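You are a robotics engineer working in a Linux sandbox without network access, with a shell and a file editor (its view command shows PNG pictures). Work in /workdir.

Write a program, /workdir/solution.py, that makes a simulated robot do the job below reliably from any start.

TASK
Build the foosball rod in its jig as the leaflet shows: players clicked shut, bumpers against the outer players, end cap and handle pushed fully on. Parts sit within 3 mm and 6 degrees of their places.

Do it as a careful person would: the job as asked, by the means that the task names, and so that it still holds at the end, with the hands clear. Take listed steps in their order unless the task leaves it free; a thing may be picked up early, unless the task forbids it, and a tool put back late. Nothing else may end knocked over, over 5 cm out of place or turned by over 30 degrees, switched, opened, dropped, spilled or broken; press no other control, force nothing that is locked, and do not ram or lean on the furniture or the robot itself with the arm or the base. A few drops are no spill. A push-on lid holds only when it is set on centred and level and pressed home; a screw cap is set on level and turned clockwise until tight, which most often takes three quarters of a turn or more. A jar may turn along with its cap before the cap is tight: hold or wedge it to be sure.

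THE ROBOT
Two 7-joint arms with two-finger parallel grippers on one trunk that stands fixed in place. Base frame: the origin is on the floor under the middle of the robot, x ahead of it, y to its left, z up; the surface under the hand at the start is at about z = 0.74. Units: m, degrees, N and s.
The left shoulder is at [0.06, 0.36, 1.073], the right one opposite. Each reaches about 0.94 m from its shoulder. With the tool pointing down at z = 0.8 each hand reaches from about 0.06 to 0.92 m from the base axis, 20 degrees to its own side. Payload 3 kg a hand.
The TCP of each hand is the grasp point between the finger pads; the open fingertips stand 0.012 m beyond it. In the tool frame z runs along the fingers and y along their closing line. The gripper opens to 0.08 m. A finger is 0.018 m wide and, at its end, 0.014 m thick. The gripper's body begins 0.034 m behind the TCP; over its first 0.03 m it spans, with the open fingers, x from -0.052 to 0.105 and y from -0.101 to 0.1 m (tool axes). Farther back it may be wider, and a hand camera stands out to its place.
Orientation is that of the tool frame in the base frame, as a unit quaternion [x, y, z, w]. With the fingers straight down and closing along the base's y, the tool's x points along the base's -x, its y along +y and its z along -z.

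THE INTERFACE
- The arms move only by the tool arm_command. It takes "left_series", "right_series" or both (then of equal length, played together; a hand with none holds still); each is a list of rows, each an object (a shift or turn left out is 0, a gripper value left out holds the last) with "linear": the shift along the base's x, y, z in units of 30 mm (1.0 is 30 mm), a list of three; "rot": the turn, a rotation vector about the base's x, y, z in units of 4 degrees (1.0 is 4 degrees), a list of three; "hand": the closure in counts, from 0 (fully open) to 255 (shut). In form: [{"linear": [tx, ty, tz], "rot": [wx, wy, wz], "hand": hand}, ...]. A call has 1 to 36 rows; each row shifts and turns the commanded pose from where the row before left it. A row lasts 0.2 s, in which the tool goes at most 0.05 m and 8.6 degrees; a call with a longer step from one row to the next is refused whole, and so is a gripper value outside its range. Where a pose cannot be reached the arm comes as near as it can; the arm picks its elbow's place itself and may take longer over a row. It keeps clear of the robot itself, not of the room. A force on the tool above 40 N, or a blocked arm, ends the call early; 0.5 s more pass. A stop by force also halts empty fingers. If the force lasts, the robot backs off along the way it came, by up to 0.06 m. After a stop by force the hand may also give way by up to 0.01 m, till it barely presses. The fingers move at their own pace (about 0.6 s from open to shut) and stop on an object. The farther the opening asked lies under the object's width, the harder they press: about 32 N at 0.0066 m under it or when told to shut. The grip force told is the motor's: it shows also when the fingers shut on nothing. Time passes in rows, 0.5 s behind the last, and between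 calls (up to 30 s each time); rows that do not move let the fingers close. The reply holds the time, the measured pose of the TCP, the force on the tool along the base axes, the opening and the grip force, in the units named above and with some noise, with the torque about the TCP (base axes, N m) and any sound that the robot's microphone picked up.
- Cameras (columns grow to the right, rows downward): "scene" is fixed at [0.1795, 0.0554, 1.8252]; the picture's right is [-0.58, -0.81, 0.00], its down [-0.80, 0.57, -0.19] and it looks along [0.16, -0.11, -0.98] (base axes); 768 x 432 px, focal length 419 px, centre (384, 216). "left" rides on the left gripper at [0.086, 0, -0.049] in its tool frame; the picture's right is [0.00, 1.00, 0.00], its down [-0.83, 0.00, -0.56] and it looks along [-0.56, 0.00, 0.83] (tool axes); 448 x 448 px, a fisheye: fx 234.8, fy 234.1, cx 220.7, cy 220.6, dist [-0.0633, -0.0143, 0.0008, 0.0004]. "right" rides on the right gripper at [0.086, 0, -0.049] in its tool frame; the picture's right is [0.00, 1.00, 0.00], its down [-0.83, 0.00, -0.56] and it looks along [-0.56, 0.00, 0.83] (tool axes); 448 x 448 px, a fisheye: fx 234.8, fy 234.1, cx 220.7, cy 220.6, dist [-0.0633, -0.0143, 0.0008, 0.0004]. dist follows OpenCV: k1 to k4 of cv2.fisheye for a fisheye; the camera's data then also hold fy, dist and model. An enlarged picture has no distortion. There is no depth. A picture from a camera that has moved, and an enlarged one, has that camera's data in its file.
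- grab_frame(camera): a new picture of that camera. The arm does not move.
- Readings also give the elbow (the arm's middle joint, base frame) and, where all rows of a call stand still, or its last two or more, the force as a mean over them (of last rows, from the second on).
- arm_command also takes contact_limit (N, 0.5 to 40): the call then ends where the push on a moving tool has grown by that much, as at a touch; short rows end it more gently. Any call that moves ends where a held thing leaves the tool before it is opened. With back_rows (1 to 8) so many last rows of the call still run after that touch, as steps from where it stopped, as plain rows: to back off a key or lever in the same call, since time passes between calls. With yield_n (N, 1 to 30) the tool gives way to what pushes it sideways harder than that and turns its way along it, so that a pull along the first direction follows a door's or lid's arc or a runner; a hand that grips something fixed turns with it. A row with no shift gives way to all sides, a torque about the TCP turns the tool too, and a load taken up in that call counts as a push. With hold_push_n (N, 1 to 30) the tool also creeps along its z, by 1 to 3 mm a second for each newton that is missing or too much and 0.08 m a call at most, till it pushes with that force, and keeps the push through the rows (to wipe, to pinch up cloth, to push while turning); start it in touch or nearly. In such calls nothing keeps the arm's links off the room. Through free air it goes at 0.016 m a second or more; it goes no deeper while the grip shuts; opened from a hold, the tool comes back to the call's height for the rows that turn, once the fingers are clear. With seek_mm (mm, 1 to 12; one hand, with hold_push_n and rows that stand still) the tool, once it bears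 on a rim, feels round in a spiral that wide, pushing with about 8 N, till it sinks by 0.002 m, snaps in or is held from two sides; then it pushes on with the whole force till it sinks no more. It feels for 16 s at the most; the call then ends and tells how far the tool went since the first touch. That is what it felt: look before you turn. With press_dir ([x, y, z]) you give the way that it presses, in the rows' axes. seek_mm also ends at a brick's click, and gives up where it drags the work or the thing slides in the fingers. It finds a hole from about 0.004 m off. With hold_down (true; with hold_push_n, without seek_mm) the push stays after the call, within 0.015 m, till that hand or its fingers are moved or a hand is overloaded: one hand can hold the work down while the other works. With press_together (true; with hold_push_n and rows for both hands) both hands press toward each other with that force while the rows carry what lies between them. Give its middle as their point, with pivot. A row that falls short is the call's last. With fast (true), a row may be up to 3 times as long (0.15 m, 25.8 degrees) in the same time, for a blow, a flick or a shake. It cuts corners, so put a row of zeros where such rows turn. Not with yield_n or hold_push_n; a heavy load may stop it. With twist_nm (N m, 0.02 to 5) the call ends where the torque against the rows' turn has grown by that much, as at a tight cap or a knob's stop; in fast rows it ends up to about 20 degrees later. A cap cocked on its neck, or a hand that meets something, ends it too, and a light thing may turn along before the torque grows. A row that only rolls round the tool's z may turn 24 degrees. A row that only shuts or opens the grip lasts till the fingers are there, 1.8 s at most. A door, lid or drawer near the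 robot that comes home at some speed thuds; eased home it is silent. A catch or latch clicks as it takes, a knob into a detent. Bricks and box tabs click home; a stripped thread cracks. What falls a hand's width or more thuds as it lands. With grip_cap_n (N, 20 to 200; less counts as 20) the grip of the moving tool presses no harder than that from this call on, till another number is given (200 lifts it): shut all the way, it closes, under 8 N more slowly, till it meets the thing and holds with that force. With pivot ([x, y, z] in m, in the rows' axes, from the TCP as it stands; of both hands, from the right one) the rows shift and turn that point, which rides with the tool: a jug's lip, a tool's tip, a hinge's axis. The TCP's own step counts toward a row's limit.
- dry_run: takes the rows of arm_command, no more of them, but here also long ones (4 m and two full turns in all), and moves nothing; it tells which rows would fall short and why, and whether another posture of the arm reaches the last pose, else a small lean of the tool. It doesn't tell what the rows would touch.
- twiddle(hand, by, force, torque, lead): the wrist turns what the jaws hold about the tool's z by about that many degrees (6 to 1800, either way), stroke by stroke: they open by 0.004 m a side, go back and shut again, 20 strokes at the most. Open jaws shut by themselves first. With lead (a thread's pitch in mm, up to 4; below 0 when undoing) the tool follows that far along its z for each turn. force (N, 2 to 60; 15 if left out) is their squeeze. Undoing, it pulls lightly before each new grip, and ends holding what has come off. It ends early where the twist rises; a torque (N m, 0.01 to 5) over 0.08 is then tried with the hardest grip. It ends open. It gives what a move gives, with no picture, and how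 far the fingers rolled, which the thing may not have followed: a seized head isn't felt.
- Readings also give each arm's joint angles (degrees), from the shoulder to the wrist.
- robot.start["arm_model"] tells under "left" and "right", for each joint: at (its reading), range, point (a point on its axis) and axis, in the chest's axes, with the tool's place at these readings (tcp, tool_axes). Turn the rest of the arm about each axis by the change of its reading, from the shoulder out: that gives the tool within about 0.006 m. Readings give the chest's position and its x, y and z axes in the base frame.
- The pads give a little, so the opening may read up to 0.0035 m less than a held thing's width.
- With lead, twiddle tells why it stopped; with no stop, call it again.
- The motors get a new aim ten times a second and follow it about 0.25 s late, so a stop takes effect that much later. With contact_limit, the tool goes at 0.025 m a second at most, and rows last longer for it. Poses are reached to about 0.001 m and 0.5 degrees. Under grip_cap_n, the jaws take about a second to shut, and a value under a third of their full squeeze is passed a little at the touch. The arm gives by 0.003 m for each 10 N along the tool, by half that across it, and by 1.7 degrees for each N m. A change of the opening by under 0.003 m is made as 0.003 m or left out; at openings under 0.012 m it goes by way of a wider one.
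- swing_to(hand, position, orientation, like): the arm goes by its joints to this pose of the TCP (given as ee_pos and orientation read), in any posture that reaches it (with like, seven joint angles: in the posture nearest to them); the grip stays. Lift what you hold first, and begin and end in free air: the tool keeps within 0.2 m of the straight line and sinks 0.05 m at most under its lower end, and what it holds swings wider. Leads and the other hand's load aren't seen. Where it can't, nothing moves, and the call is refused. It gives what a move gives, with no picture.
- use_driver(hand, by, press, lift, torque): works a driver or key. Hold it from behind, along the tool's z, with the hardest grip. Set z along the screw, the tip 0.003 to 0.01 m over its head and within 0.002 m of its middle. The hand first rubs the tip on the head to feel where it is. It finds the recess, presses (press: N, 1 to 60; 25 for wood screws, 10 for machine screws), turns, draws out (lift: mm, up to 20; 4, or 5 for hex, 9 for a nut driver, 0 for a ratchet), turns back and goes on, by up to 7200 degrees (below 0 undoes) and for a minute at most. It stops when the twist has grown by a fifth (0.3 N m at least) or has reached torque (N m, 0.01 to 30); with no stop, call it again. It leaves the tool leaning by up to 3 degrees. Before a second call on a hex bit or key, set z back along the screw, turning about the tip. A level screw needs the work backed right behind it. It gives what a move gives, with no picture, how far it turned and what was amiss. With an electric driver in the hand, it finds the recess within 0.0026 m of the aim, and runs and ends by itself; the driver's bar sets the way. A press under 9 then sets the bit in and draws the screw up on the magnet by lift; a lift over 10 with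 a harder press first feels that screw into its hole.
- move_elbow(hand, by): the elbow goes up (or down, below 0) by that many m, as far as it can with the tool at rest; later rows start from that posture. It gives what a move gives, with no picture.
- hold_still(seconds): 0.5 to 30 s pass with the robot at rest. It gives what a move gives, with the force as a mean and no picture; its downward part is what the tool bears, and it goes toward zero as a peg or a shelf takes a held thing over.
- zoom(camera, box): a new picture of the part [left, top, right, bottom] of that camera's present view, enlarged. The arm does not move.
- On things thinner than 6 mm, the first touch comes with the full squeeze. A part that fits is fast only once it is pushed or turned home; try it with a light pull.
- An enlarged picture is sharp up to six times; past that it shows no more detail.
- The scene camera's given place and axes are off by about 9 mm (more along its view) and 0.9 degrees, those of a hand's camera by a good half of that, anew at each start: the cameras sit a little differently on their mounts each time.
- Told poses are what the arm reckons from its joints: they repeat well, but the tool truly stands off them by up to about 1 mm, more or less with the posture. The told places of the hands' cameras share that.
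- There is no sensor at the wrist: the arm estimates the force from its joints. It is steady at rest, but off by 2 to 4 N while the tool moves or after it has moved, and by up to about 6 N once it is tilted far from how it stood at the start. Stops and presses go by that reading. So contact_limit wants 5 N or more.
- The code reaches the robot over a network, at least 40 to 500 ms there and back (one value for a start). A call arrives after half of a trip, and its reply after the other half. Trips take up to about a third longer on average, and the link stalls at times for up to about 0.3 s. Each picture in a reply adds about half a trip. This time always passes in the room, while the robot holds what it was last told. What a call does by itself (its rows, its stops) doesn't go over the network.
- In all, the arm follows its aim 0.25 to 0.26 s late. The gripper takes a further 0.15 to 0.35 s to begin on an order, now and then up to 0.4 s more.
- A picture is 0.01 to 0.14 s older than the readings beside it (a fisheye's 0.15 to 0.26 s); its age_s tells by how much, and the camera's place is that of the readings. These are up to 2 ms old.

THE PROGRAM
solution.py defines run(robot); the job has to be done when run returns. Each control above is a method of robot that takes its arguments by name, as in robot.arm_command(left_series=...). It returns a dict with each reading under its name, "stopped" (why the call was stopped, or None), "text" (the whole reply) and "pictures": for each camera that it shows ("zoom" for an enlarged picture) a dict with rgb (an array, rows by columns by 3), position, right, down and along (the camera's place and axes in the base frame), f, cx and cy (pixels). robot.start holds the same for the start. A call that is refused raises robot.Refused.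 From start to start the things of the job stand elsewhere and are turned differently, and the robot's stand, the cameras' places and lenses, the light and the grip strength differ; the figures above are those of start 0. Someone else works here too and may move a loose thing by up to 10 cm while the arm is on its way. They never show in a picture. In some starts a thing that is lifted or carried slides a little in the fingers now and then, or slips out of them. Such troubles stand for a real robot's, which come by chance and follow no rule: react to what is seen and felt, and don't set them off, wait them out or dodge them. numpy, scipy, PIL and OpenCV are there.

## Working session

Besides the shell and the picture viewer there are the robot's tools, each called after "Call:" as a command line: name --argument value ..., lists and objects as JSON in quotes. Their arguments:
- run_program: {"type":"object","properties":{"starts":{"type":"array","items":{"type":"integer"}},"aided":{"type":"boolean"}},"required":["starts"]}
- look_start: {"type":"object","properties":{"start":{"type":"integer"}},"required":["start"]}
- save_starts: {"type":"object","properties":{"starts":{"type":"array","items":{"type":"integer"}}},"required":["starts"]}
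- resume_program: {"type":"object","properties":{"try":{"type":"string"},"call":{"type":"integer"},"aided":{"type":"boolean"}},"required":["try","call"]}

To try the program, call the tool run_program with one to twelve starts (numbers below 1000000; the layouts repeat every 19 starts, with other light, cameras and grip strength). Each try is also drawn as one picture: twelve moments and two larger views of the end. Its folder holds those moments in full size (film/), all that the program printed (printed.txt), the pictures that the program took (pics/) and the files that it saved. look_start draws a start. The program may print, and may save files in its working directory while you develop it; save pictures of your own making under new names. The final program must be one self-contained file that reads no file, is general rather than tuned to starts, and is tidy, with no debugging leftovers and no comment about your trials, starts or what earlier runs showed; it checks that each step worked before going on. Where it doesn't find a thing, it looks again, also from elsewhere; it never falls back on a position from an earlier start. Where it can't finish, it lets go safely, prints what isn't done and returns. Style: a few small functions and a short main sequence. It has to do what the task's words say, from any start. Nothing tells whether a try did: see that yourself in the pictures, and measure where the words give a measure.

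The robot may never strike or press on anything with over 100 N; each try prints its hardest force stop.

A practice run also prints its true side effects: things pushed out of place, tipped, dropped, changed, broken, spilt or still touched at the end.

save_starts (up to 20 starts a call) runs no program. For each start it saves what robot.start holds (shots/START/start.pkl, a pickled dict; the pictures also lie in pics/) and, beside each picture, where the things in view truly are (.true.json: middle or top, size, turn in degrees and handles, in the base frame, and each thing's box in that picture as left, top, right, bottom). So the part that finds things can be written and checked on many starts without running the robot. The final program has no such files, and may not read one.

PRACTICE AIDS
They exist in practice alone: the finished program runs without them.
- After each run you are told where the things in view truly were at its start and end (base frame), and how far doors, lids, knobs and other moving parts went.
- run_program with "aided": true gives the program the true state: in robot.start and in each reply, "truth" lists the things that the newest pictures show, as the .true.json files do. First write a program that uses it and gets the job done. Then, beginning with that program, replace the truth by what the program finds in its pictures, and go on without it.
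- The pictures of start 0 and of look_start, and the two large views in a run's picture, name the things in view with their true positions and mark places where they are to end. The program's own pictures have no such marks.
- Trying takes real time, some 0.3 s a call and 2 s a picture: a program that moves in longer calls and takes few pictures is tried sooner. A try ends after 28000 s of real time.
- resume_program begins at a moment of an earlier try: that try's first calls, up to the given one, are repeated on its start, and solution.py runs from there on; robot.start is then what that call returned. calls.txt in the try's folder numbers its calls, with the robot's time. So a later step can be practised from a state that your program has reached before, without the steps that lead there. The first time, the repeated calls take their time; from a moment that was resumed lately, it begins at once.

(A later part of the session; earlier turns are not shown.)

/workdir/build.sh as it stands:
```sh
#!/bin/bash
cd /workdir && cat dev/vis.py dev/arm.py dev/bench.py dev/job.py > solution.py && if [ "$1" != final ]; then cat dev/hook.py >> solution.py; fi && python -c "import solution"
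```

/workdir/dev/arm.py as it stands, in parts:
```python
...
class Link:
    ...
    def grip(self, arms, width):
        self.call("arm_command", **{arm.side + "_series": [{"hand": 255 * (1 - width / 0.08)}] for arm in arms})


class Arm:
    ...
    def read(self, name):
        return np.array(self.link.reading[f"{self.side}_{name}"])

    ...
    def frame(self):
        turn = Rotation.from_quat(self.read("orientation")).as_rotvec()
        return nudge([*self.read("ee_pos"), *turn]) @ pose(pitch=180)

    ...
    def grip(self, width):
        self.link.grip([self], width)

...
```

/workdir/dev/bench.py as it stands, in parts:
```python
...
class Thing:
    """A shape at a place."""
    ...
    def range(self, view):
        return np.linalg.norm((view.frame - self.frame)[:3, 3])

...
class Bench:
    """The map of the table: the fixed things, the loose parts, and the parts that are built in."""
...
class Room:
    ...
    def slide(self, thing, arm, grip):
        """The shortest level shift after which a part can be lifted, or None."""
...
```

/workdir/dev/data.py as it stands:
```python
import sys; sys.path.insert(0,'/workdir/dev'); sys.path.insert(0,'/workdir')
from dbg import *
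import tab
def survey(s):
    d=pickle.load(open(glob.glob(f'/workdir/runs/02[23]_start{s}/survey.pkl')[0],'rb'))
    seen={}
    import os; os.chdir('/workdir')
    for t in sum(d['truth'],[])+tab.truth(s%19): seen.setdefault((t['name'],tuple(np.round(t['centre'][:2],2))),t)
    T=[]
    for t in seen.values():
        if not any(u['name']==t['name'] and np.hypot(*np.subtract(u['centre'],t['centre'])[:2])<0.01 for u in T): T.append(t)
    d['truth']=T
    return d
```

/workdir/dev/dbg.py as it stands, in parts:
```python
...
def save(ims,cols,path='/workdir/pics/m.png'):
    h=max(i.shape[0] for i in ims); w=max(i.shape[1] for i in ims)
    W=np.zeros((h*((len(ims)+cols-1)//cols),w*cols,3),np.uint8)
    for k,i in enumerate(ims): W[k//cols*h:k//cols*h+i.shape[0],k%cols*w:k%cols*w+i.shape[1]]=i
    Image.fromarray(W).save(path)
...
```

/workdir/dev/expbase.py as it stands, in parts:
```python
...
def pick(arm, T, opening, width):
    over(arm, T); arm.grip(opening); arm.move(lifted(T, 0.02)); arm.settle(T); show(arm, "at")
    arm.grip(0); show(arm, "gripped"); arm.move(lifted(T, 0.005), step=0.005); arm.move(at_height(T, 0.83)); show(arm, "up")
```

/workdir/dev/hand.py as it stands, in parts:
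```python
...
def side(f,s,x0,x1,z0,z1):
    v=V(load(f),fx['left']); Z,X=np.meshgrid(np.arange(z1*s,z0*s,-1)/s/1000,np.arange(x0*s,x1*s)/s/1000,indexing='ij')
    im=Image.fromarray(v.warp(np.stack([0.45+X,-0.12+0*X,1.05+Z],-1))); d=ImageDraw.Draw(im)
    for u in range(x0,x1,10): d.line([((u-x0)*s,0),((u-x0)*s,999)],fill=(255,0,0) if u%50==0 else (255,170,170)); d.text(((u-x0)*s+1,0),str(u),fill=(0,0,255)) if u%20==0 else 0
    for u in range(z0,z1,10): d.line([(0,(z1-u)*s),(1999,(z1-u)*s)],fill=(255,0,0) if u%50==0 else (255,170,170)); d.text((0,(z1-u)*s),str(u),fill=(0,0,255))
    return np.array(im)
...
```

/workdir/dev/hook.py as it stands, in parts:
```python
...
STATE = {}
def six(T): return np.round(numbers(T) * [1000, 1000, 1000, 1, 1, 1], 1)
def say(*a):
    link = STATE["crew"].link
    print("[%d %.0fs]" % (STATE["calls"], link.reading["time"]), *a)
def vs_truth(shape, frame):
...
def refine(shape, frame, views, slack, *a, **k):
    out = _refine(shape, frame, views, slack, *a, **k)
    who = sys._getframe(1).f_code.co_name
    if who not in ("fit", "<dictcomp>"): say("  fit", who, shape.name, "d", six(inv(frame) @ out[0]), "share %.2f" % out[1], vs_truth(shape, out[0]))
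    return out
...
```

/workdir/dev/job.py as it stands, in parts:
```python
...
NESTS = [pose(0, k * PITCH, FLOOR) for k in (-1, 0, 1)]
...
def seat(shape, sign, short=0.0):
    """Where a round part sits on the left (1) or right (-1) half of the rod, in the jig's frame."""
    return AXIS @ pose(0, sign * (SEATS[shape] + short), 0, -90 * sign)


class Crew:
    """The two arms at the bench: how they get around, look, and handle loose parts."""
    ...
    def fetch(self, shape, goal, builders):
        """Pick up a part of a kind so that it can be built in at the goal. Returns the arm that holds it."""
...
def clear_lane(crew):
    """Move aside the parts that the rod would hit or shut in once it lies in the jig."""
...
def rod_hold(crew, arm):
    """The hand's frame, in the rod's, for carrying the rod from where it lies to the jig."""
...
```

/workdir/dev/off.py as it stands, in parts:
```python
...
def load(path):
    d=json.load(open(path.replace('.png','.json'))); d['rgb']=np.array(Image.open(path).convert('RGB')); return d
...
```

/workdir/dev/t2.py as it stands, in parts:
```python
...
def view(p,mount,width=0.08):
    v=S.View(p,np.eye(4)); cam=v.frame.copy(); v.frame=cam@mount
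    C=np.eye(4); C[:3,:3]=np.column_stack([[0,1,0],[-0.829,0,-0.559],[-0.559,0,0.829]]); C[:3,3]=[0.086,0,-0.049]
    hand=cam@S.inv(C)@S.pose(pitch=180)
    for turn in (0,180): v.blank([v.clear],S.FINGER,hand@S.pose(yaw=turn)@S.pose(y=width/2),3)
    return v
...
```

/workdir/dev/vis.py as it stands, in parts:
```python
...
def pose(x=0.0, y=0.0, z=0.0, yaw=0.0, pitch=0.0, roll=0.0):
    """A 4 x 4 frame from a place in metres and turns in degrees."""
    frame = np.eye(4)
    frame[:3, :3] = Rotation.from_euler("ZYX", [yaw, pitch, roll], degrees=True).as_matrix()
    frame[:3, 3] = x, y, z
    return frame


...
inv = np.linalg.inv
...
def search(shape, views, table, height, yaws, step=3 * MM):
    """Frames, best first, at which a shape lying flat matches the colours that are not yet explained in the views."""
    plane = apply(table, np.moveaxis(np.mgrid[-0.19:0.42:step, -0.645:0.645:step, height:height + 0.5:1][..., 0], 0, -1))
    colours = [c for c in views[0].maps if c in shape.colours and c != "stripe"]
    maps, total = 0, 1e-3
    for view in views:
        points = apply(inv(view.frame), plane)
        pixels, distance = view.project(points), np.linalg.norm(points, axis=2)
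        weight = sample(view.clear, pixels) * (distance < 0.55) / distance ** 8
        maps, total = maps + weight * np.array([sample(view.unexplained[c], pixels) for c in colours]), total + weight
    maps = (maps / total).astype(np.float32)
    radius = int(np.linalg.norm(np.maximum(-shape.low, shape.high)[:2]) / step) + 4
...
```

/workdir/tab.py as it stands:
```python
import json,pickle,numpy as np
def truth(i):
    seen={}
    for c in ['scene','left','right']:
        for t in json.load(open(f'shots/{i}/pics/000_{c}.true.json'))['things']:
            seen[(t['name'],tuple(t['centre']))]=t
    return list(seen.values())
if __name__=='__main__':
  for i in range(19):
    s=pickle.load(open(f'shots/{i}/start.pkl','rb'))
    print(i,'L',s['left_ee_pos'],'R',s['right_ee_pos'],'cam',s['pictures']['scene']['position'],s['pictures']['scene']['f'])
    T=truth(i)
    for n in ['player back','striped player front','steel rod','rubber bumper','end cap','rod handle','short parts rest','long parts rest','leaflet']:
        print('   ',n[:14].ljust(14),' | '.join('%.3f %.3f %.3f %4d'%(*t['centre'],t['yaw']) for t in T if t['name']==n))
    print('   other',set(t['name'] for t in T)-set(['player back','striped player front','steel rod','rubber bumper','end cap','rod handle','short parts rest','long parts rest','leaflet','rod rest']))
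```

```bash
cd /workdir && cat > dev/plan.py <<'E'
import sys,time,types,pickle; sys.path.insert(0,'/workdir/dev'); sys.path.insert(0,'/workdir')
from data import *
S=types.ModuleType('S'); exec(''.join(open(f'/workdir/dev/{n}.py').read() for n in ('vis','arm','bench','job')),S.__dict__)
NAMES={'player back':S.BACK,'striped player front':S.FRONT,'rubber bumper':S.BUMPER,'end cap':S.CAP,'rod handle':S.HANDLE}
class R: pass
import os
def layout(s):
    f=f'/tmp/lay{s}.pkl'
    if not os.path.exists(f):
        d=survey(s); exec('',{})
        pickle.dump((d['truth'],d['right'][0]),open(f,'wb'))
    return pickle.load(open(f,'rb'))
def make(s):
    truth,jig=layout(s); T={t['name']:t for t in truth}
    if s==22: jig=S.pose(*pickle.load(open('/workdir/dev/jigs.pkl','rb'))[3][:2,3],0.74) if 0 else jig
    jig=S.pose(round(jig[0,3],2),round(jig[1,3],2),0.74)
    r=R(); r.start=pickle.load(open(f'/workdir/shots/{s%19}/start.pkl','rb'))
    c=S.Crew(r); c.jig=c.left.jig=c.right.jig=jig; B=c.bench=S.Bench(jig)
    L=T['rod rest']; Rr=S.pose(*L['centre'][:2],0.74,L['yaw']+90); B.fixed+=[S.Thing(S.ROD_REST,Rr)]; B.rod=S.Thing(S.ROD,Rr@S.pose(z=0.028))
    L=T['leaflet']; B.fixed.append(S.Thing(S.LEAFLET,S.pose(*L['centre'][:2],0.74,L['yaw']+90)@S.pose(-0.0965)))
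    for n,sh in zip(('short parts rest','long parts rest'),S.RESTS): B.fixed.append(S.Thing(sh,S.pose(*T[n]['centre'][:2],0.74,T[n]['yaw'])))
    for t in truth:
        if t['name'] in NAMES:
            sh=NAMES[t['name']]
            if sh in (S.BACK,S.FRONT): F=S.pose(*t['centre'][:2],0.74,t['yaw']+90)@S.pose(0.012)
            else:
                near=min(B.fixed[3:],key=lambda f:np.linalg.norm(f.frame[:2,3]-t['centre'][:2]))
                F=S.pose(*t['centre'],six(near.frame)[3])
                if F[:2,0]@(jig-F)[:2,3]<0: F=F@S.pose(yaw=180)
            B.loose.append(S.Thing(sh,F))
    return c
def sim(s,c=None):
    c=c or make(s); B=c.bench; log=[]; jig=c.jig
    def take(thing,pick):
        log.append('%s%s(%d%s%s%s)'%(thing.shape.name.split()[-1][:3],pick.arm.side[0].upper(),round(pick.grip.frame[0,3]*1000),'f'*int(pick.grip.frame[0,0]<0),'n'*(pick.grip.opening-pick.grip.width<12),' slide%d'%round(np.linalg.norm(pick.slide)*1000) if pick.slide.any() else ''))
        B.loose.remove(thing); pick.arm.load=thing
    def lay(arm,spot):
        log.append('->%s'%six(S.inv(jig)@spot)[[0,1,3]].astype(int)); arm.load.frame=spot; B.loose.append(arm.load); arm.load=None
    c.take,c.lay_down=take,lay
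    try:
        for n in S.NESTS: c.fetch(S.BACK,jig@n,c.arms); B.built.append(S.Thing(S.BACK,jig@n))
        log.append('|'); S.clear_lane(c)
        for a in c.arms: h=six(S.rod_hold(c,a)); log.append('rod%d/%d'%(h[1],round(abs(h[5]))))
        B.rod.frame=jig@S.AXIS
        for n in S.NESTS[::-1]: c.fetch(S.FRONT,jig@n@S.pose(z=S.HALF),c.arms); B.built.append(S.Thing(S.FRONT,jig@n@S.pose(z=S.HALF)))
        for sh,a in ((S.BUMPER,c.left),(S.BUMPER,c.right),(S.CAP,c.left),(S.HANDLE,c.right)):
            g=jig@S.seat(sh,a.sign); c.fetch(sh,g,[a]); B.built.append(S.Thing(sh,g))
    except S.Mishap as m: log.append('!!!!! '+str(m))
    return log
if __name__=='__main__':
  for s in range(19,38):
    t0=time.time(); log=sim(s); print(s%19,*log,'%.0fs'%(time.time()-t0))
E
cd dev && python plan.py
```

```text
0 bacL(2) ->[-120  -80  -90] bacR(2) bacL(2) bacL(2) | hanR(0) ->[ 100 -400   90] capL(0) ->[-60 360 -90] bumL(-2) ->[-60 260 -90] bumR(-2) ->[  80 -260   90] rod280/0 rod-280/0 froR(18) froR(18) froR(18) bumL(-2) bumR(-2) capL(0) hanR(0) 1s
1 bacR(2) bacL(2) bacL(2) | hanR(0) ->[  80 -400   90] bumL(-2) ->[-60 300 -90] bumR(-2) ->[ 100 -300   90] froR(18) ->[-140 -100   90] rod280/0 rod-280/0 froR(18) froR(18) froR(18) bumL(-2) bumR(-2) capL(0) hanR(0) 1s
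2 bacR(2) bacL(2) bacL(2f) | hanR(0) ->[ 100 -340   90] bumR(-2) ->[  60 -220   90] rod280/0 rod-280/0 froR(18f) froR(18) froR(18) bumL(-2) bumR(-2) capL(0) hanR(0) 1s
3 bacR(2) bacL(2) bacL(2) | hanR(0) ->[ 100 -340   90] capL(0) ->[-20 380 -90] bumL(-2) ->[-60 260 -90] bumR(-2) ->[ 100 -240   90] rod280/0 rod-280/0 froR(18) froR(18) froR(18) bumL(-2) bumR(-2) capL(0) hanR(0) 1s
4 bacR(2) bacL(2) bacL(2) | hanR(0) ->[ 120 -360   90] capL(0) ->[-20 380 -90] bumL(-2) ->[-60 260 -90] bumR(-2) ->[ 180 -300   90] froR(18) ->[ -40 -380    0] rod280/0 rod-280/0 froR(18f) froR(18) froR(18) bumL(-2) bumR(-2) capL(0) hanR(0) 1s
5 bacR(2) bacL(2) bacL(2) | hanR(0) ->[  60 -340   90] capL(0) ->[-20 380 -90] bumL(-2) ->[-60 260 -90] bumR(-2) ->[ -60 -220   90] froR(18) ->[-140  -60   90] rod280/0 rod-300/0 froR(18) froR(18) froR(18) bumL(-2) bumR(-2) capL(0) hanR(0) 1s
6 bacR(2) bacL(2) bacL(2) | hanR(0) ->[ 120 -400   90] capL(0) ->[ 40 400 -90] bumR(-2) ->[ -60 -300   90] froR(2) ->[-100 -260   45] rod320/0 rod-280/0 froR(18) froR(18) froR(18f) bumL(-2n) bumR(-2) capL(0) hanR(0) 1s
7 bacL(2f) bacL(2) bacL(2) | hanR(0) ->[ 120 -380   90] froR(18) ->[-120 -200   90] froR(18) ->[ -60 -320   90] rod280/0 rod-300/0 froR(18) froR(18) froR(18) bumL(-2) bumR(-2) capL(0) hanR(0) 1s
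8 bacR(2) bacL(2) bacL(2) | hanR(0) ->[ 120 -440   90] capL(0) ->[-100  340  -90] bumR(-2) ->[ -60 -300   90] rod280/0 rod-280/0 froR(18) froR(18) froR(18) bumL(-2) bumR(-2) capL(0) hanR(0) 1s
9 bacL(2) bacL(2f) bacL(2) | capL(0) ->[-60 340 -90] bumL(-2) ->[-60 280 -90] froR(18) ->[-140  -60   90] rod280/0 rod-280/0 froR(18) froR(18) froR(18) bumL(-2) bumR(-2) capL(0) hanR(0) 1s
10 bacR(2) bacL(2 slide15) bacL(2) | hanR(0) ->[ 100 -320   90] bumL(-2) ->[ 60 280 -90] bumR(-2) ->[  80 -220   90] froR(18) ->[-120 -160  -90] froR(2) ->[-140 -300   90] rod280/0 rod-280/0 froR(18) froR(18) froR(18) bumL(-2) bumR(-2) capL(0) hanR(0) 1s
11 bacR(2) bacR(2) bacL(-57 slide45) ->[180 340 -90] bacL(2) | hanR(0) ->[ 100 -340   90] bumL(-2) ->[ 60 320 -90] bumR(-2) ->[ 100 -240   90] rod280/0 rod-280/0 froR(18) froR(18) froR(18) bumL(-2) bumR(-2) capL(0) hanR(0) 1s
12 bacL(2) bacL(2f) bacL(2) | hanR(0) ->[  80 -460   90] capL(0) ->[100 360 -90] bumL(-2) ->[-60 240 -90] bumR(-2) ->[ -60 -300   90] rod280/0 rod-280/0 froR(18) froR(18) froR(18) bumL(-2) bumR(-2) capL(0) hanR(0) 1s
13 bacR(2) bacL(2) bacL(2) | hanR(0) ->[-100 -460   90] bumL(-2) ->[ 80 300 -90] froL(-57) ->[-120  200  -90] rod280/0 rod-280/0 froL(18) froR(18) froR(18) bumL(-2) bumR(-2) capL(0) hanR(0) 1s
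14 bacR(2) bacL(2) bacL(-57 slide85) ->[100 360 -90] bacL(2) | hanR(0) ->[ 100 -420   90] capL(0) ->[-80 340 -90] bumL(-2) ->[-100  280  -90] bumR(-2) ->[ 100 -200   90] rod280/0 rod-280/0 froR(18) froR(18) froR(18) bumL(-2) bumR(-2) capL(0) hanR(0) 1s
15 bacR(2f) bacL(2) bacL(2n slide25) | hanR(0) ->[ -60 -340   90] bumL(-2) ->[-80 300 -90] bumR(-2) ->[  80 -240   90] froR(18) ->[-140  -80   90] rod280/0 rod-280/0 froR(18) froR(18) froR(18) bumL(-2) bumR(-2) capL(0) hanR(0) 1s
16 bacL(2f) ->[-140  200   90] bacR(2) bacL(2) bacL(-57 slide15) ->[100 300 -90] bacL(2) | hanR(0) ->[ 100 -460   90] capL(0) ->[-100  320  -90] bumL(-2) ->[-80 240 -90] bumR(-2) ->[ -60 -320   90] rod280/0 rod-280/0 froR(18) froR(18) froR(18) bumL(-2) bumR(-2) capL(0) hanR(0) 1s
17 bacR(2) bacL(2) bacL(2) | hanR(0) ->[ 120 -460   90] bumR(-2) ->[ -60 -300   90] rod280/0 rod-280/0 froR(18) froR(18) froR(18) bumL(-2) bumR(-2) capL(0) hanR(0) 1s
18 bacL(2f) ->[-140  200   90] bacR(2) bacL(2 slide95) bacL(2) | hanR(0) ->[  60 -300   90] capL(0) ->[-60 360 -90] bumL(-2) ->[-100  280  -90] bumR(-2) ->[ -80 -260   90] froR(-57) ->[ 160 -300   90] rod280/0 rod-280/0 froR(18) froR(18) froR(18) bumL(-2) bumR(-2) capL(0) hanR(0) 1s
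```

Call:
run_program --starts '[0,11,18]' --aided true

```text
start 0: the program ran to its end; ended at 118 s after 116 calls; force stops 0; side effects: none; picture: runs/024_start0/film.png
truly, at the start (base frame, m): player back middle [0.372, 0.227, 0.748], turned -76.0 degrees; player back middle [0.554, 0.283, 0.748], turned 89.0 degrees; player back middle [0.402, 0.117, 0.748], turned 98.0 degrees; steel rod middle [0.625, -0.127, 0.768], turned 3.0 degrees; rubber bumper middle [0.523, 0.117, 0.757], turned 95.0 degrees; rubber bumper middle [0.526, -0.379, 0.757], turned 9.0 degrees; end cap middle [0.516, 0.203, 0.756], turned -85.0 degrees; striped player front middle [0.438, -0.432, 0.745], turned -66.0 degrees; striped player front middle [0.384, -0.354, 0.745], turned -79.0 degrees; striped player front middle [0.447, -0.56, 0.745], turned -161.0 degrees; rod handle middle [0.543, -0.48, 0.76], turned 100.0 degrees; short parts rest middle [0.52, 0.161, 0.744], turned -85.0 degrees; rod rest middle [0.625, -0.127, 0.754], turned -87.0 degrees; long parts rest middle [0.538, -0.448, 0.744], turned -81.0 degrees; lid middle [0.97, 0.39, 0.893], turned -80.0 degrees; leaflet middle [0.803, -0.09, 0.873], turned -97.0 degrees
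truly, at the end (base frame, m): player back middle [0.372, 0.227, 0.748], turned -76.0 degrees; player back middle [0.554, 0.283, 0.748], turned 89.0 degrees; player back middle [0.402, 0.117, 0.748], turned 98.0 degrees; steel rod middle [0.625, -0.127, 0.768], turned 3.0 degrees; rubber bumper middle [0.523, 0.117, 0.757], turned 95.0 degrees; rubber bumper middle [0.526, -0.379, 0.757], turned 9.0 degrees; end cap middle [0.516, 0.203, 0.756], turned -85.0 degrees; striped player front middle [0.438, -0.432, 0.745], turned -66.0 degrees; striped player front middle [0.384, -0.354, 0.745], turned -79.0 degrees; striped player front middle [0.447, -0.56, 0.745], turned -161.0 degrees; rod handle middle [0.543, -0.48, 0.76], turned 100.0 degrees; long parts rest middle [0.538, -0.448, 0.744], turned -81.0 degrees; short parts rest middle [0.52, 0.161, 0.744], turned -85.0 degrees
_jig jig d [ 0.  0.  0. -0.  0.  0.] share 0.00 
finding the jig: the jig was not seen
[7 11s] recover 
[15 18s]   fit find_jig jig d [ 0.  0.  0. -0.  0.  0.] share 0.00 
[17 21s]   fit find_jig jig d [ 0.  0.  0. -0.  0.  0.] share 0.00 
[19 23s]   fit find_jig jig d [ 0.  0.  0. -0.  0.  0.] share 0.00 
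finding the jig: the jig was not seen
[19 23s] recover 
[27 30s]   fit find_jig jig d [ 0.  0.  0. -0.  0.  0.] share 0.00 
[29 32s]   fit find_jig jig d [ 0.  0.  0. -0.  0.  0.] share 0.00 
[31 34s]   fit find_jig jig d [ 0.  0.  0. -0.  0.  0.] share 0.00 
finding the jig: the jig was not seen
[31 34s] recover 
[39 41s]   fit find_jig jig d [ 0.  0.  0. -0.  0.  0.] share 0.00 
[41 44s]   fit find_jig jig d [ 0.  0.  0. -0.  0.  0.] share 0.00 
[43 46s]   fit find_jig jig d [ 0.  0.  0. -0.  0.  0.] share 0.00 
finding the jig: the jig was not seen
[43 46s] recover 
[51 53s]   fit find_jig jig d [ 0.  0.  0. -0.  0.  0.] share 0.00 
[53 55s]   fit find_jig jig d [ 0.  0.  0. -0.  0.  0.] share 0.00 
[55 57s]   fit find_jig jig d [ 0.  0.  0. -0.  0.  0.] share 0.00 
finding the jig: the jig was not seen
[55 57s] recover 
[63 64s]   fit find_jig jig d [ 0.  0.  0. -0.  0.  0.] share 0.00 
[65 66s]   fit find_jig jig d [ 0.  0.  0. -0.  0.  0.] share 0.00 
[67 68s]   fit find_jig jig d [ 0.  0.  0. -0.  0.  0.] share 0.00 
finding the jig: the jig was not seen
[67 68s] recover 
[75 75s]   fit find_jig jig d [ 0.  0.  0. -0.  0.  0.] share 0.00 
[77 78s]   fit find_jig jig d [ 0.  0.  0. -0.  0.  0.] share 0.00 
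[79 80s]   fit find_jig jig d [ 0.  0.  0. -0.  0.  0.] share 0.00 
finding the jig: the jig was not seen
[79 80s] recover 
[87 87s]   fit find_jig jig d [ 0.  0.  0. -0.  0.  0.] share 0.00 
[89 89s]   fit find_jig jig d [ 0.  0.  0. -0.  0.  0.] share 0.00 
[91 92s]   fit find_jig jig d [ 0.  0.  0. -0.  0.  0.] share 0.00 
finding the jig: the jig was not seen
[91 92s] recover 
[99 98s]   fit find_jig jig d [ 0.  0.  0. -0.  0.  0.] share 0.00 
[101 101s]   fit find_jig jig d [ 0.  0.  0. -0.  0.  0.] share 0.00 
[103 103s]   fit find_jig jig d [ 0.  0.  0. -0.  0.  0.] share 0.00 
finding the jig: the jig was not seen
[103 103s] recover 
[111 110s]   fit find_jig jig d [ 0.  0.  0. -0.  0.  0.] share 0.00 
[113 112s]   fit find_jig jig d [ 0.  0.  0. -0.  0.  0.] share 0.00 
[115 114s]   fit find_jig jig d [ 0.  0.  0. -0.  0.  0.] share 0.00 
finding the jig: the jig was not seen
Not done: finding the jig and what follows it.
[116 118s] END

start 11: the program ran to its end; ended at 132 s after 116 calls; force stops 0; side effects: none; picture: runs/024_start11/film.png
truly, at the start (base frame, m): player back middle [0.386, -0.246, 0.748], turned 40.0 degrees; player back middle [0.381, -0.074, 0.748], turned 4.0 degrees; player back middle [0.649, 0.119, 0.748], turned 134.0 degrees; steel rod middle [0.66, -0.206, 0.768], turned 4.0 degrees; rubber bumper middle [0.504, 0.119, 0.757], turned 109.0 degrees; rubber bumper middle [0.553, -0.434, 0.757], turned -6.0 degrees; end cap middle [0.475, 0.201, 0.756], turned -71.0 degrees; striped player front middle [0.44, -0.47, 0.745], turned -131.0 degrees; striped player front middle [0.399, -0.652, 0.745], turned -107.0 degrees; striped player front middle [0.77, -0.448, 0.745], turned -93.0 degrees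; rod handle middle [0.542, -0.536, 0.76], turned 85.0 degrees; long parts rest middle [0.546, -0.504, 0.744], turned -96.0 degrees; short parts rest middle [0.489, 0.161, 0.744], turned -71.0 degrees; rod rest middle [0.661, -0.206, 0.754], turned -86.0 degrees; leaflet middle [0.859, -0.093, 0.873], turned -101.0 degrees
truly, at the end (base frame, m): player back middle [0.386, -0.246, 0.748], turned 40.0 degrees; player back middle [0.381, -0.074, 0.748], turned 4.0 degrees; player back middle [0.649, 0.119, 0.748], turned 134.0 degrees; steel rod middle [0.66, -0.206, 0.768], turned 4.0 degrees; rubber bumper middle [0.504, 0.119, 0.757], turned 109.0 degrees; rubber bumper middle [0.553, -0.434, 0.757], turned -6.0 degrees; end cap middle [0.475, 0.201, 0.756], turned -71.0 degrees; striped player front middle [0.44, -0.47, 0.745], turned -131.0 degrees; striped player front middle [0.399, -0.652, 0.745], turned -107.0 degrees; striped player front middle [0.77, -0.448, 0.745], turned -93.0 degrees; rod handle middle [0.542, -0.536, 0.76], turned 85.0 degrees; long parts rest middle [0.546, -0.504, 0.744], turned -96.0 degrees; short parts rest middle [0.489, 0.161, 0.744], turned -71.0 degrees
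g jig d [ 0.  0.  0. -0.  0.  0.] share 0.00 
finding the jig: the jig was not seen
[7 10s] recover 
[15 17s]   fit find_jig jig d [ 0.  0.  0. -0.  0.  0.] share 0.00 
[17 20s]   fit find_jig jig d [ 0.  0.  0. -0.  0.  0.] share 0.00 
[19 23s]   fit find_jig jig d [ 0.  0.  0. -0.  0.  0.] share 0.00 
finding the jig: the jig was not seen
[19 23s] recover 
[27 31s]   fit find_jig jig d [ 0.  0.  0. -0.  0.  0.] share 0.00 
[29 34s]   fit find_jig jig d [ 0.  0.  0. -0.  0.  0.] share 0.00 
[31 36s]   fit find_jig jig d [ 0.  0.  0. -0.  0.  0.] share 0.00 
finding the jig: the jig was not seen
[31 36s] recover 
[39 44s]   fit find_jig jig d [ 0.  0.  0. -0.  0.  0.] share 0.00 
[41 47s]   fit find_jig jig d [ 0.  0.  0. -0.  0.  0.] share 0.00 
[43 49s]   fit find_jig jig d [ 0.  0.  0. -0.  0.  0.] share 0.00 
finding the jig: the jig was not seen
[43 49s] recover 
[51 57s]   fit find_jig jig d [ 0.  0.  0. -0.  0.  0.] share 0.00 
[53 60s]   fit find_jig jig d [ 0.  0.  0. -0.  0.  0.] share 0.00 
[55 62s]   fit find_jig jig d [ 0.  0.  0. -0.  0.  0.] share 0.00 
finding the jig: the jig was not seen
[55 62s] recover 
[63 70s]   fit find_jig jig d [ 0.  0.  0. -0.  0.  0.] share 0.00 
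[65 73s]   fit find_jig jig d [ 0.  0.  0. -0.  0.  0.] share 0.00 
[67 75s]   fit find_jig jig d [ 0.  0.  0. -0.  0.  0.] share 0.00 
finding the jig: the jig was not seen
[67 75s] recover 
[75 83s]   fit find_jig jig d [ 0.  0.  0. -0.  0.  0.] share 0.00 
[77 86s]   fit find_jig jig d [ 0.  0.  0. -0.  0.  0.] share 0.00 
[79 88s]   fit find_jig jig d [ 0.  0.  0. -0.  0.  0.] share 0.00 
finding the jig: the jig was not seen
[79 88s] recover 
[87 96s]   fit find_jig jig d [ 0.  0.  0. -0.  0.  0.] share 0.00 
[89 99s]   fit find_jig jig d [ 0.  0.  0. -0.  0.  0.] share 0.00 
[91 102s]   fit find_jig jig d [ 0.  0.  0. -0.  0.  0.] share 0.00 
finding the jig: the jig was not seen
[91 102s] recover 
[99 110s]   fit find_jig jig d [ 0.  0.  0. -0.  0.  0.] share 0.00 
[101 112s]   fit find_jig jig d [ 0.  0.  0. -0.  0.  0.] share 0.00 
[103 115s]   fit find_jig jig d [ 0.  0.  0. -0.  0.  0.] share 0.00 
finding the jig: the jig was not seen
[103 115s] recover 
[111 123s]   fit find_jig jig d [ 0.  0.  0. -0.  0.  0.] share 0.00 
[113 126s]   fit find_jig jig d [ 0.  0.  0. -0.  0.  0.] share 0.00 
[115 128s]   fit find_jig jig d [ 0.  0.  0. -0.  0.  0.] share 0.00 
finding the jig: the jig was not seen
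Not done: finding the jig and what follows it.
[116 132s] END

start 18: the program ran to its end; ended at 122 s after 116 calls; force stops 0; side effects: none; picture: runs/024_start18/film.png
truly, at the start (base frame, m): player back middle [0.442, 0.089, 0.748], turned 52.0 degrees; player back middle [0.59, 0.313, 0.748], turned -47.0 degrees; player back middle [0.783, 0.215, 0.748], turned 153.0 degrees; steel rod middle [0.747, -0.087, 0.768], turned -5.0 degrees; rubber bumper middle [0.564, 0.09, 0.757], turned 65.0 degrees; rubber bumper middle [0.589, -0.394, 0.757], turned 12.0 degrees; end cap middle [0.601, 0.168, 0.756], turned -115.0 degrees; striped player front middle [0.496, -0.323, 0.745], turned 174.0 degrees; striped player front middle [0.494, -0.54, 0.745], turned 139.0 degrees; striped player front middle [0.486, -0.169, 0.745], turned -11.0 degrees; rod handle middle [0.611, -0.494, 0.76], turned 103.0 degrees; short parts rest middle [0.583, 0.131, 0.744], turned -115.0 degrees; long parts rest middle [0.605, -0.463, 0.744], turned -78.0 degrees; rod rest middle [0.747, -0.087, 0.754], turned -95.0 degrees
truly, at the end (base frame, m): player back middle [0.442, 0.089, 0.748], turned 52.0 degrees; player back middle [0.59, 0.313, 0.748], turned -47.0 degrees; player back middle [0.783, 0.215, 0.748], turned 153.0 degrees; steel rod middle [0.747, -0.087, 0.768], turned -5.0 degrees; rubber bumper middle [0.564, 0.09, 0.757], turned 65.0 degrees; rubber bumper middle [0.589, -0.394, 0.757], turned 12.0 degrees; end cap middle [0.601, 0.168, 0.756], turned -115.0 degrees; striped player front middle [0.496, -0.323, 0.745], turned 174.0 degrees; striped player front middle [0.494, -0.54, 0.745], turned 139.0 degrees; striped player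 front middle [0.486, -0.169, 0.745], turned -11.0 degrees; rod handle middle [0.611, -0.494, 0.76], turned 103.0 degrees; long parts rest middle [0.605, -0.463, 0.744], turned -78.0 degrees
jig jig d [ 0.  0.  0. -0.  0.  0.] share 0.00 
finding the jig: the jig was not seen
[7 11s] recover 
[15 18s]   fit find_jig jig d [ 0.  0.  0. -0.  0.  0.] share 0.00 
[17 20s]   fit find_jig jig d [ 0.  0.  0. -0.  0.  0.] share 0.00 
[19 22s]   fit find_jig jig d [ 0.  0.  0. -0.  0.  0.] share 0.00 
finding the jig: the jig was not seen
[19 22s] recover 
[27 30s]   fit find_jig jig d [ 0.  0.  0. -0.  0.  0.] share 0.00 
[29 32s]   fit find_jig jig d [ 0.  0.  0. -0.  0.  0.] share 0.00 
[31 34s]   fit find_jig jig d [ 0.  0.  0. -0.  0.  0.] share 0.00 
finding the jig: the jig was not seen
[31 34s] recover 
[39 42s]   fit find_jig jig d [ 0.  0.  0. -0.  0.  0.] share 0.00 
[41 44s]   fit find_jig jig d [ 0.  0.  0. -0.  0.  0.] share 0.00 
[43 46s]   fit find_jig jig d [ 0.  0.  0. -0.  0.  0.] share 0.00 
finding the jig: the jig was not seen
[43 46s] recover 
[51 54s]   fit find_jig jig d [ 0.  0.  0. -0.  0.  0.] share 0.00 
[53 56s]   fit find_jig jig d [ 0.  0.  0. -0.  0.  0.] share 0.00 
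[55 58s]   fit find_jig jig d [ 0.  0.  0. -0.  0.  0.] share 0.00 
finding the jig: the jig was not seen
[55 58s] recover 
[63 65s]   fit find_jig jig d [ 0.  0.  0. -0.  0.  0.] share 0.00 
[65 68s]   fit find_jig jig d [ 0.  0.  0. -0.  0.  0.] share 0.00 
[67 70s]   fit find_jig jig d [ 0.  0.  0. -0.  0.  0.] share 0.00 
finding the jig: the jig was not seen
[67 70s] recover 
[75 77s]   fit find_jig jig d [ 0.  0.  0. -0.  0.  0.] share 0.00 
[77 80s]   fit find_jig jig d [ 0.  0.  0. -0.  0.  0.] share 0.00 
[79 82s]   fit find_jig jig d [ 0.  0.  0. -0.  0.  0.] share 0.00 
finding the jig: the jig was not seen
[79 82s] recover 
[87 89s]   fit find_jig jig d [ 0.  0.  0. -0.  0.  0.] share 0.00 
[89 92s]   fit find_jig jig d [ 0.  0.  0. -0.  0.  0.] share 0.00 
[91 94s]   fit find_jig jig d [ 0.  0.  0. -0.  0.  0.] share 0.00 
finding the jig: the jig was not seen
[91 94s] recover 
[99 101s]   fit find_jig jig d [ 0.  0.  0. -0.  0.  0.] share 0.00 
[101 104s]   fit find_jig jig d [ 0.  0.  0. -0.  0.  0.] share 0.00 
[103 106s]   fit find_jig jig d [ 0.  0.  0. -0.  0.  0.] share 0.00 
finding the jig: the jig was not seen
[103 106s] recover 
[111 113s]   fit find_jig jig d [ 0.  0.  0. -0.  0.  0.] share 0.00 
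[113 116s]   fit find_jig jig d [ 0.  0.  0. -0.  0.  0.] share 0.00 
[115 118s]   fit find_jig jig d [ 0.  0.  0. -0.  0.  0.] share 0.00 
finding the jig: the jig was not seen
Not done: finding the jig and what follows it.
[116 122s] END
```

```bash
cd /workdir && ls runs/024_start0/pics | head -4; cd dev && python - <<'E'
from t2 import *
p=load(sorted(glob.glob('/workdir/runs/024_start0/pics/*left.png'))[1]); print({k:v for k,v in p.items() if k!='rgb'})
v=view(p,np.eye(4))
f=S.search(S.JIG,[v],S.pose(0.42,0,0.74),0.018,range(-21,22,3),0.005)
print([(round(float(s),2),six(F)) for s,F in f[:3]])
print(S.refine(S.JIG, f[0][1], [v], (20, 20, 0, 0, 0, 3), reaches=(10, 6, 4, 2, 1.5))[1])
save([p['rgb'],(v.clear[...,None]*p['rgb']).astype('u1')],2)
E
```

```text
000_left.json
000_left.png
000_right.json
000_right.png
{'position': [0.3343, -0.0505, 1.072], 'right': [-0.001, 1.0, 0.0013], 'down': [0.8725, 0.0002, 0.4887], 'along': [0.4887, 0.0016, -0.8725], 'f': 234.8, 'cx': 220.7, 'cy': 220.6, 'fy': 234.1, 'dist': [-0.0633, -0.0143, 0.0008, 0.0004], 'model': 'fisheye', 'age_s': 0.175}
[(nan, array([ 230., -645.,  740.,  -21.,    0.,    0.]))]
0.0<string>:264: RuntimeWarning: invalid value encountered in divide
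```

View /workdir/pics/m.png

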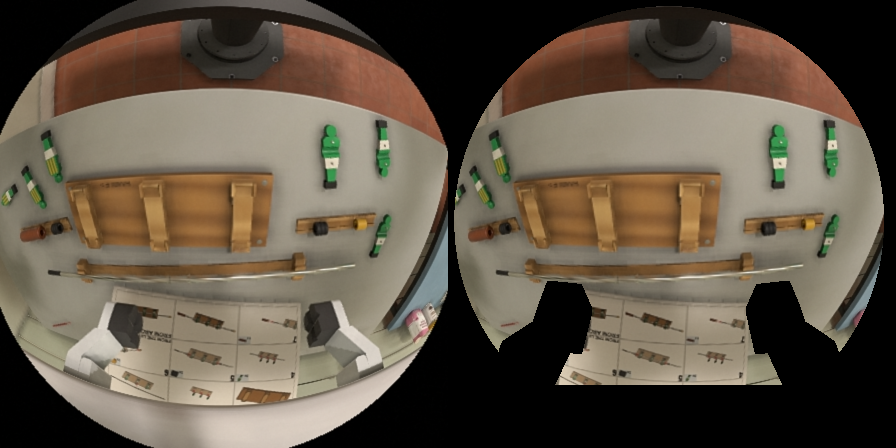

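```bash
cd /workdir && python - <<'E'
s=open('dev/vis.py').read()
s=s.replace('''if c in shape.colours and c != "stripe"]''','''if c in shape.colours and c not in ("stripe", "nest")]''')
open('dev/vis.py','w').write(s)
s=open('dev/hook.py').read()
s=s.replace('''    print("[%d %.0fs]" % (STATE["calls"], link.reading["time"]), *a)''','''    with open("log.txt", "a") as f: _print("[%d %.0fs]" % (STATE["calls"], link.reading["time"]), *a, file=f)
import builtins
_print = builtins.print
def print(*a):
    _print("[%d]" % STATE["calls"], str(a[0])[:600 if "Traceback" in str(a[0]) else 110]); say("PRINT", *a)''')
open('dev/hook.py','w').write(s)
E
./build.sh; cd dev; python - <<'E'
from t2 import *
for s in (0,11,18):
  p=load(sorted(glob.glob(f'/workdir/runs/024_start{s}/pics/*left.png'))[1])
  v=view(p,np.eye(4))
  f=S.search(S.JIG,[v],S.pose(0.42,0,0.74),0.018,range(-21,22,3),0.005)
  print([(round(float(s),2),six(F)) for s,F in f[:2]])
  r=S.refine(S.JIG, f[0][1], [v], (20, 20, 0, 0, 0, 3), reaches=(10, 6, 4, 2, 1.5)); print(six(r[0]),r[1])
E
```

```text
[(0.92, array([ 510., -145.,  740.,    0.,    0.,    0.])), (0.44, array([ 510., -305.,  740.,    0.,    0.,    0.]))]
[ 512.84 -148.23  740.      0.04    0.      0.  ] 0.8818608832112043
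[(0.88, array([ 505., -185.,  740.,    0.,    0.,    0.])), (0.41, array([ 505., -345.,  740.,    0.,    0.,    0.]))]
[ 510.04 -197.59  740.     -0.14    0.      0.  ] 0.5229555950090988
[(0.87, array([ 600., -150.,  740.,    0.,    0.,    0.])), (0.5, array([ 350., -150.,  740.,    0.,    0.,    0.]))]
[ 609.37 -151.56  740.      0.55    0.      0.  ] 0.4752652108750062
```

Call:
run_program --starts '[0,11,18]' --aided true

```text
start 0: the program ran to its end; ended at 326 s after 253 calls; force stops 0; side effects: none; picture: runs/025_start0/film.png
truly, at the start (base frame, m): player back middle [0.372, 0.227, 0.748], turned -76.0 degrees; player back middle [0.554, 0.283, 0.748], turned 89.0 degrees; player back middle [0.402, 0.117, 0.748], turned 98.0 degrees; steel rod middle [0.625, -0.127, 0.768], turned 3.0 degrees; rubber bumper middle [0.523, 0.117, 0.757], turned 95.0 degrees; rubber bumper middle [0.526, -0.379, 0.757], turned 9.0 degrees; end cap middle [0.516, 0.203, 0.756], turned -85.0 degrees; striped player front middle [0.438, -0.432, 0.745], turned -66.0 degrees; striped player front middle [0.384, -0.354, 0.745], turned -79.0 degrees; striped player front middle [0.447, -0.56, 0.745], turned -161.0 degrees; rod handle middle [0.543, -0.48, 0.76], turned 100.0 degrees; short parts rest middle [0.52, 0.161, 0.744], turned -85.0 degrees; rod rest middle [0.625, -0.127, 0.754], turned -87.0 degrees; long parts rest middle [0.538, -0.448, 0.744], turned -81.0 degrees; lid middle [0.97, 0.39, 0.893], turned -80.0 degrees; leaflet middle [0.803, -0.09, 0.873], turned -97.0 degrees
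truly, at the end (base frame, m): player back middle [0.498, -0.15, 0.778], turned -90.0 degrees; player back middle [0.498, -0.02, 0.778], turned -90.0 degrees; player back middle [0.498, -0.28, 0.778], turned -90.0 degrees; steel rod middle [0.625, -0.127, 0.768], turned 3.0 degrees; rubber bumper middle [0.523, 0.117, 0.757], turned 95.0 degrees; rubber bumper middle [0.526, -0.379, 0.757], turned 9.0 degrees; end cap middle [0.516, 0.203, 0.756], turned -85.0 degrees; striped player front middle [0.438, -0.432, 0.745], turned -66.0 degrees; striped player front middle [0.384, -0.354, 0.745], turned -79.0 degrees; striped player front middle [0.447, -0.56, 0.745], turned -161.0 degrees; rod handle middle [0.633, -0.55, 0.755], turned 180.0 degrees; long parts rest middle [0.538, -0.448, 0.744], turned -81.0 degrees; short parts rest middle [0.52, 0.161, 0.744], turned -85.0 degrees
[153] making room for the rod: the end cap is no longer under the hand
[164] making room for the rod: the end cap is no longer under the hand
[175] making room for the rod: the end cap is no longer under the hand
[186] making room for the rod: the end cap is no longer under the hand
[197] making room for the rod: the end cap is no longer under the hand
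[208] making room for the rod: the end cap is no longer under the hand
[219] making room for the rod: the end cap is no longer under the hand
[230] making room for the rod: the end cap is no longer under the hand
[241] making room for the rod: the end cap is no longer under the hand
[252] making room for the rod: the end cap is no longer under the hand
[252] Not done: making room for the rod and what follows it.

start 11: the program ran to its end; ended at 645 s after 446 calls; force stops 0; side effects: none; picture: runs/025_start11/film.png
truly, at the start (base frame, m): player back middle [0.386, -0.246, 0.748], turned 40.0 degrees; player back middle [0.381, -0.074, 0.748], turned 4.0 degrees; player back middle [0.649, 0.119, 0.748], turned 134.0 degrees; steel rod middle [0.66, -0.206, 0.768], turned 4.0 degrees; rubber bumper middle [0.504, 0.119, 0.757], turned 109.0 degrees; rubber bumper middle [0.553, -0.434, 0.757], turned -6.0 degrees; end cap middle [0.475, 0.201, 0.756], turned -71.0 degrees; striped player front middle [0.44, -0.47, 0.745], turned -131.0 degrees; striped player front middle [0.399, -0.652, 0.745], turned -107.0 degrees; striped player front middle [0.77, -0.448, 0.745], turned -93.0 degrees; rod handle middle [0.542, -0.536, 0.76], turned 85.0 degrees; long parts rest middle [0.546, -0.504, 0.744], turned -96.0 degrees; short parts rest middle [0.489, 0.161, 0.744], turned -71.0 degrees; rod rest middle [0.661, -0.206, 0.754], turned -86.0 degrees; leaflet middle [0.859, -0.093, 0.873], turned -101.0 degrees
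truly, at the end (base frame, m): player back middle [0.498, -0.33, 0.778], turned -90.0 degrees; player back middle [0.498, -0.2, 0.778], turned -90.0 degrees; player back middle [0.498, -0.07, 0.778], turned -90.0 degrees; steel rod middle [0.51, -0.2, 0.781], turned 0.0 degrees; rubber bumper middle [0.509, -0.042, 0.78], turned 0.0 degrees; rubber bumper middle [0.552, -0.434, 0.757], turned -7.0 degrees; end cap middle [0.475, 0.201, 0.756], turned -5.0 degrees; striped player front middle [0.498, -0.07, 0.787], turned -91.0 degrees; striped player front middle [0.498, -0.331, 0.787], turned -89.0 degrees; striped player front middle [0.498, -0.2, 0.787], turned -91.0 degrees; rod handle middle [0.606, -0.539, 0.755], turned 0.0 degrees; long parts rest middle [0.545, -0.503, 0.744], turned -97.0 degrees; short parts rest middle [0.489, 0.161, 0.744], turned -71.0 degrees
[106] player back: the part has left the fingers
[286] left bumper: the bumper does not lie as expected
[295] left bumper: the bumper does not lie as expected
[304] left bumper: the bumper does not lie as expected
[367] right bumper: the bumper does not lie as expected
[373] right bumper: there is no way to take the bumper
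[382] right bumper: there is no way to take the bumper
[391] right bumper: there is no way to take the bumper
[400] right bumper: there is no way to take the bumper
[409] right bumper: there is no way to take the bumper
[418] right bumper: there is no way to take the bumper
[427] right bumper: there is no way to take the bumper
[436] right bumper: there is no way to take the bumper
[445] right bumper: there is no way to take the bumper
[445] Not done: right bumper and what follows it.

start 18: the program ran to its end; ended at 351 s after 220 calls; force stops 0; side effects: none; picture: runs/025_start18/film.png
truly, at the start (base frame, m): player back middle [0.442, 0.089, 0.748], turned 52.0 degrees; player back middle [0.59, 0.313, 0.748], turned -47.0 degrees; player back middle [0.783, 0.215, 0.748], turned 153.0 degrees; steel rod middle [0.747, -0.087, 0.768], turned -5.0 degrees; rubber bumper middle [0.564, 0.09, 0.757], turned 65.0 degrees; rubber bumper middle [0.589, -0.394, 0.757], turned 12.0 degrees; end cap middle [0.601, 0.168, 0.756], turned -115.0 degrees; striped player front middle [0.496, -0.323, 0.745], turned 174.0 degrees; striped player front middle [0.494, -0.54, 0.745], turned 139.0 degrees; striped player front middle [0.486, -0.169, 0.745], turned -11.0 degrees; rod handle middle [0.611, -0.494, 0.76], turned 103.0 degrees; short parts rest middle [0.583, 0.131, 0.744], turned -115.0 degrees; long parts rest middle [0.605, -0.463, 0.744], turned -78.0 degrees; rod rest middle [0.747, -0.087, 0.754], turned -95.0 degrees
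truly, at the end (base frame, m): player back middle [0.598, -0.28, 0.778], turned -90.0 degrees; player back middle [0.598, -0.15, 0.778], turned -90.0 degrees; player back middle [0.783, 0.215, 0.748], turned 153.0 degrees; steel rod middle [0.747, -0.087, 0.768], turned -5.0 degrees; rubber bumper middle [0.564, 0.09, 0.757], turned 65.0 degrees; rubber bumper middle [0.589, -0.394, 0.757], turned 12.0 degrees; end cap middle [0.601, 0.168, 0.756], turned -115.0 degrees; striped player front middle [0.496, -0.323, 0.745], turned 174.0 degrees; striped player front middle [0.494, -0.54, 0.745], turned 139.0 degrees; striped player front middle [0.486, -0.169, 0.745], turned -11.0 degrees; rod handle middle [0.611, -0.494, 0.76], turned 103.0 degrees; long parts rest middle [0.605, -0.463, 0.744], turned -78.0 degrees; short parts rest middle [0.583, 0.131, 0.744], turned -115.0 degrees
[116] player back: the player back does not lie as expected
[147] player back: the player back does not lie as expected
[156] player back: the player back does not lie as expected
[165] player back: the player back does not lie as expected
[174] player back: the player back does not lie as expected
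[183] player back: the player back does not lie as expected
[192] player back: the player back does not lie as expected
[201] player back: the player back does not lie as expected
[210] player back: the player back does not lie as expected
[219] player back: the player back does not lie as expected
[219] Not done: player back and what follows it.
```

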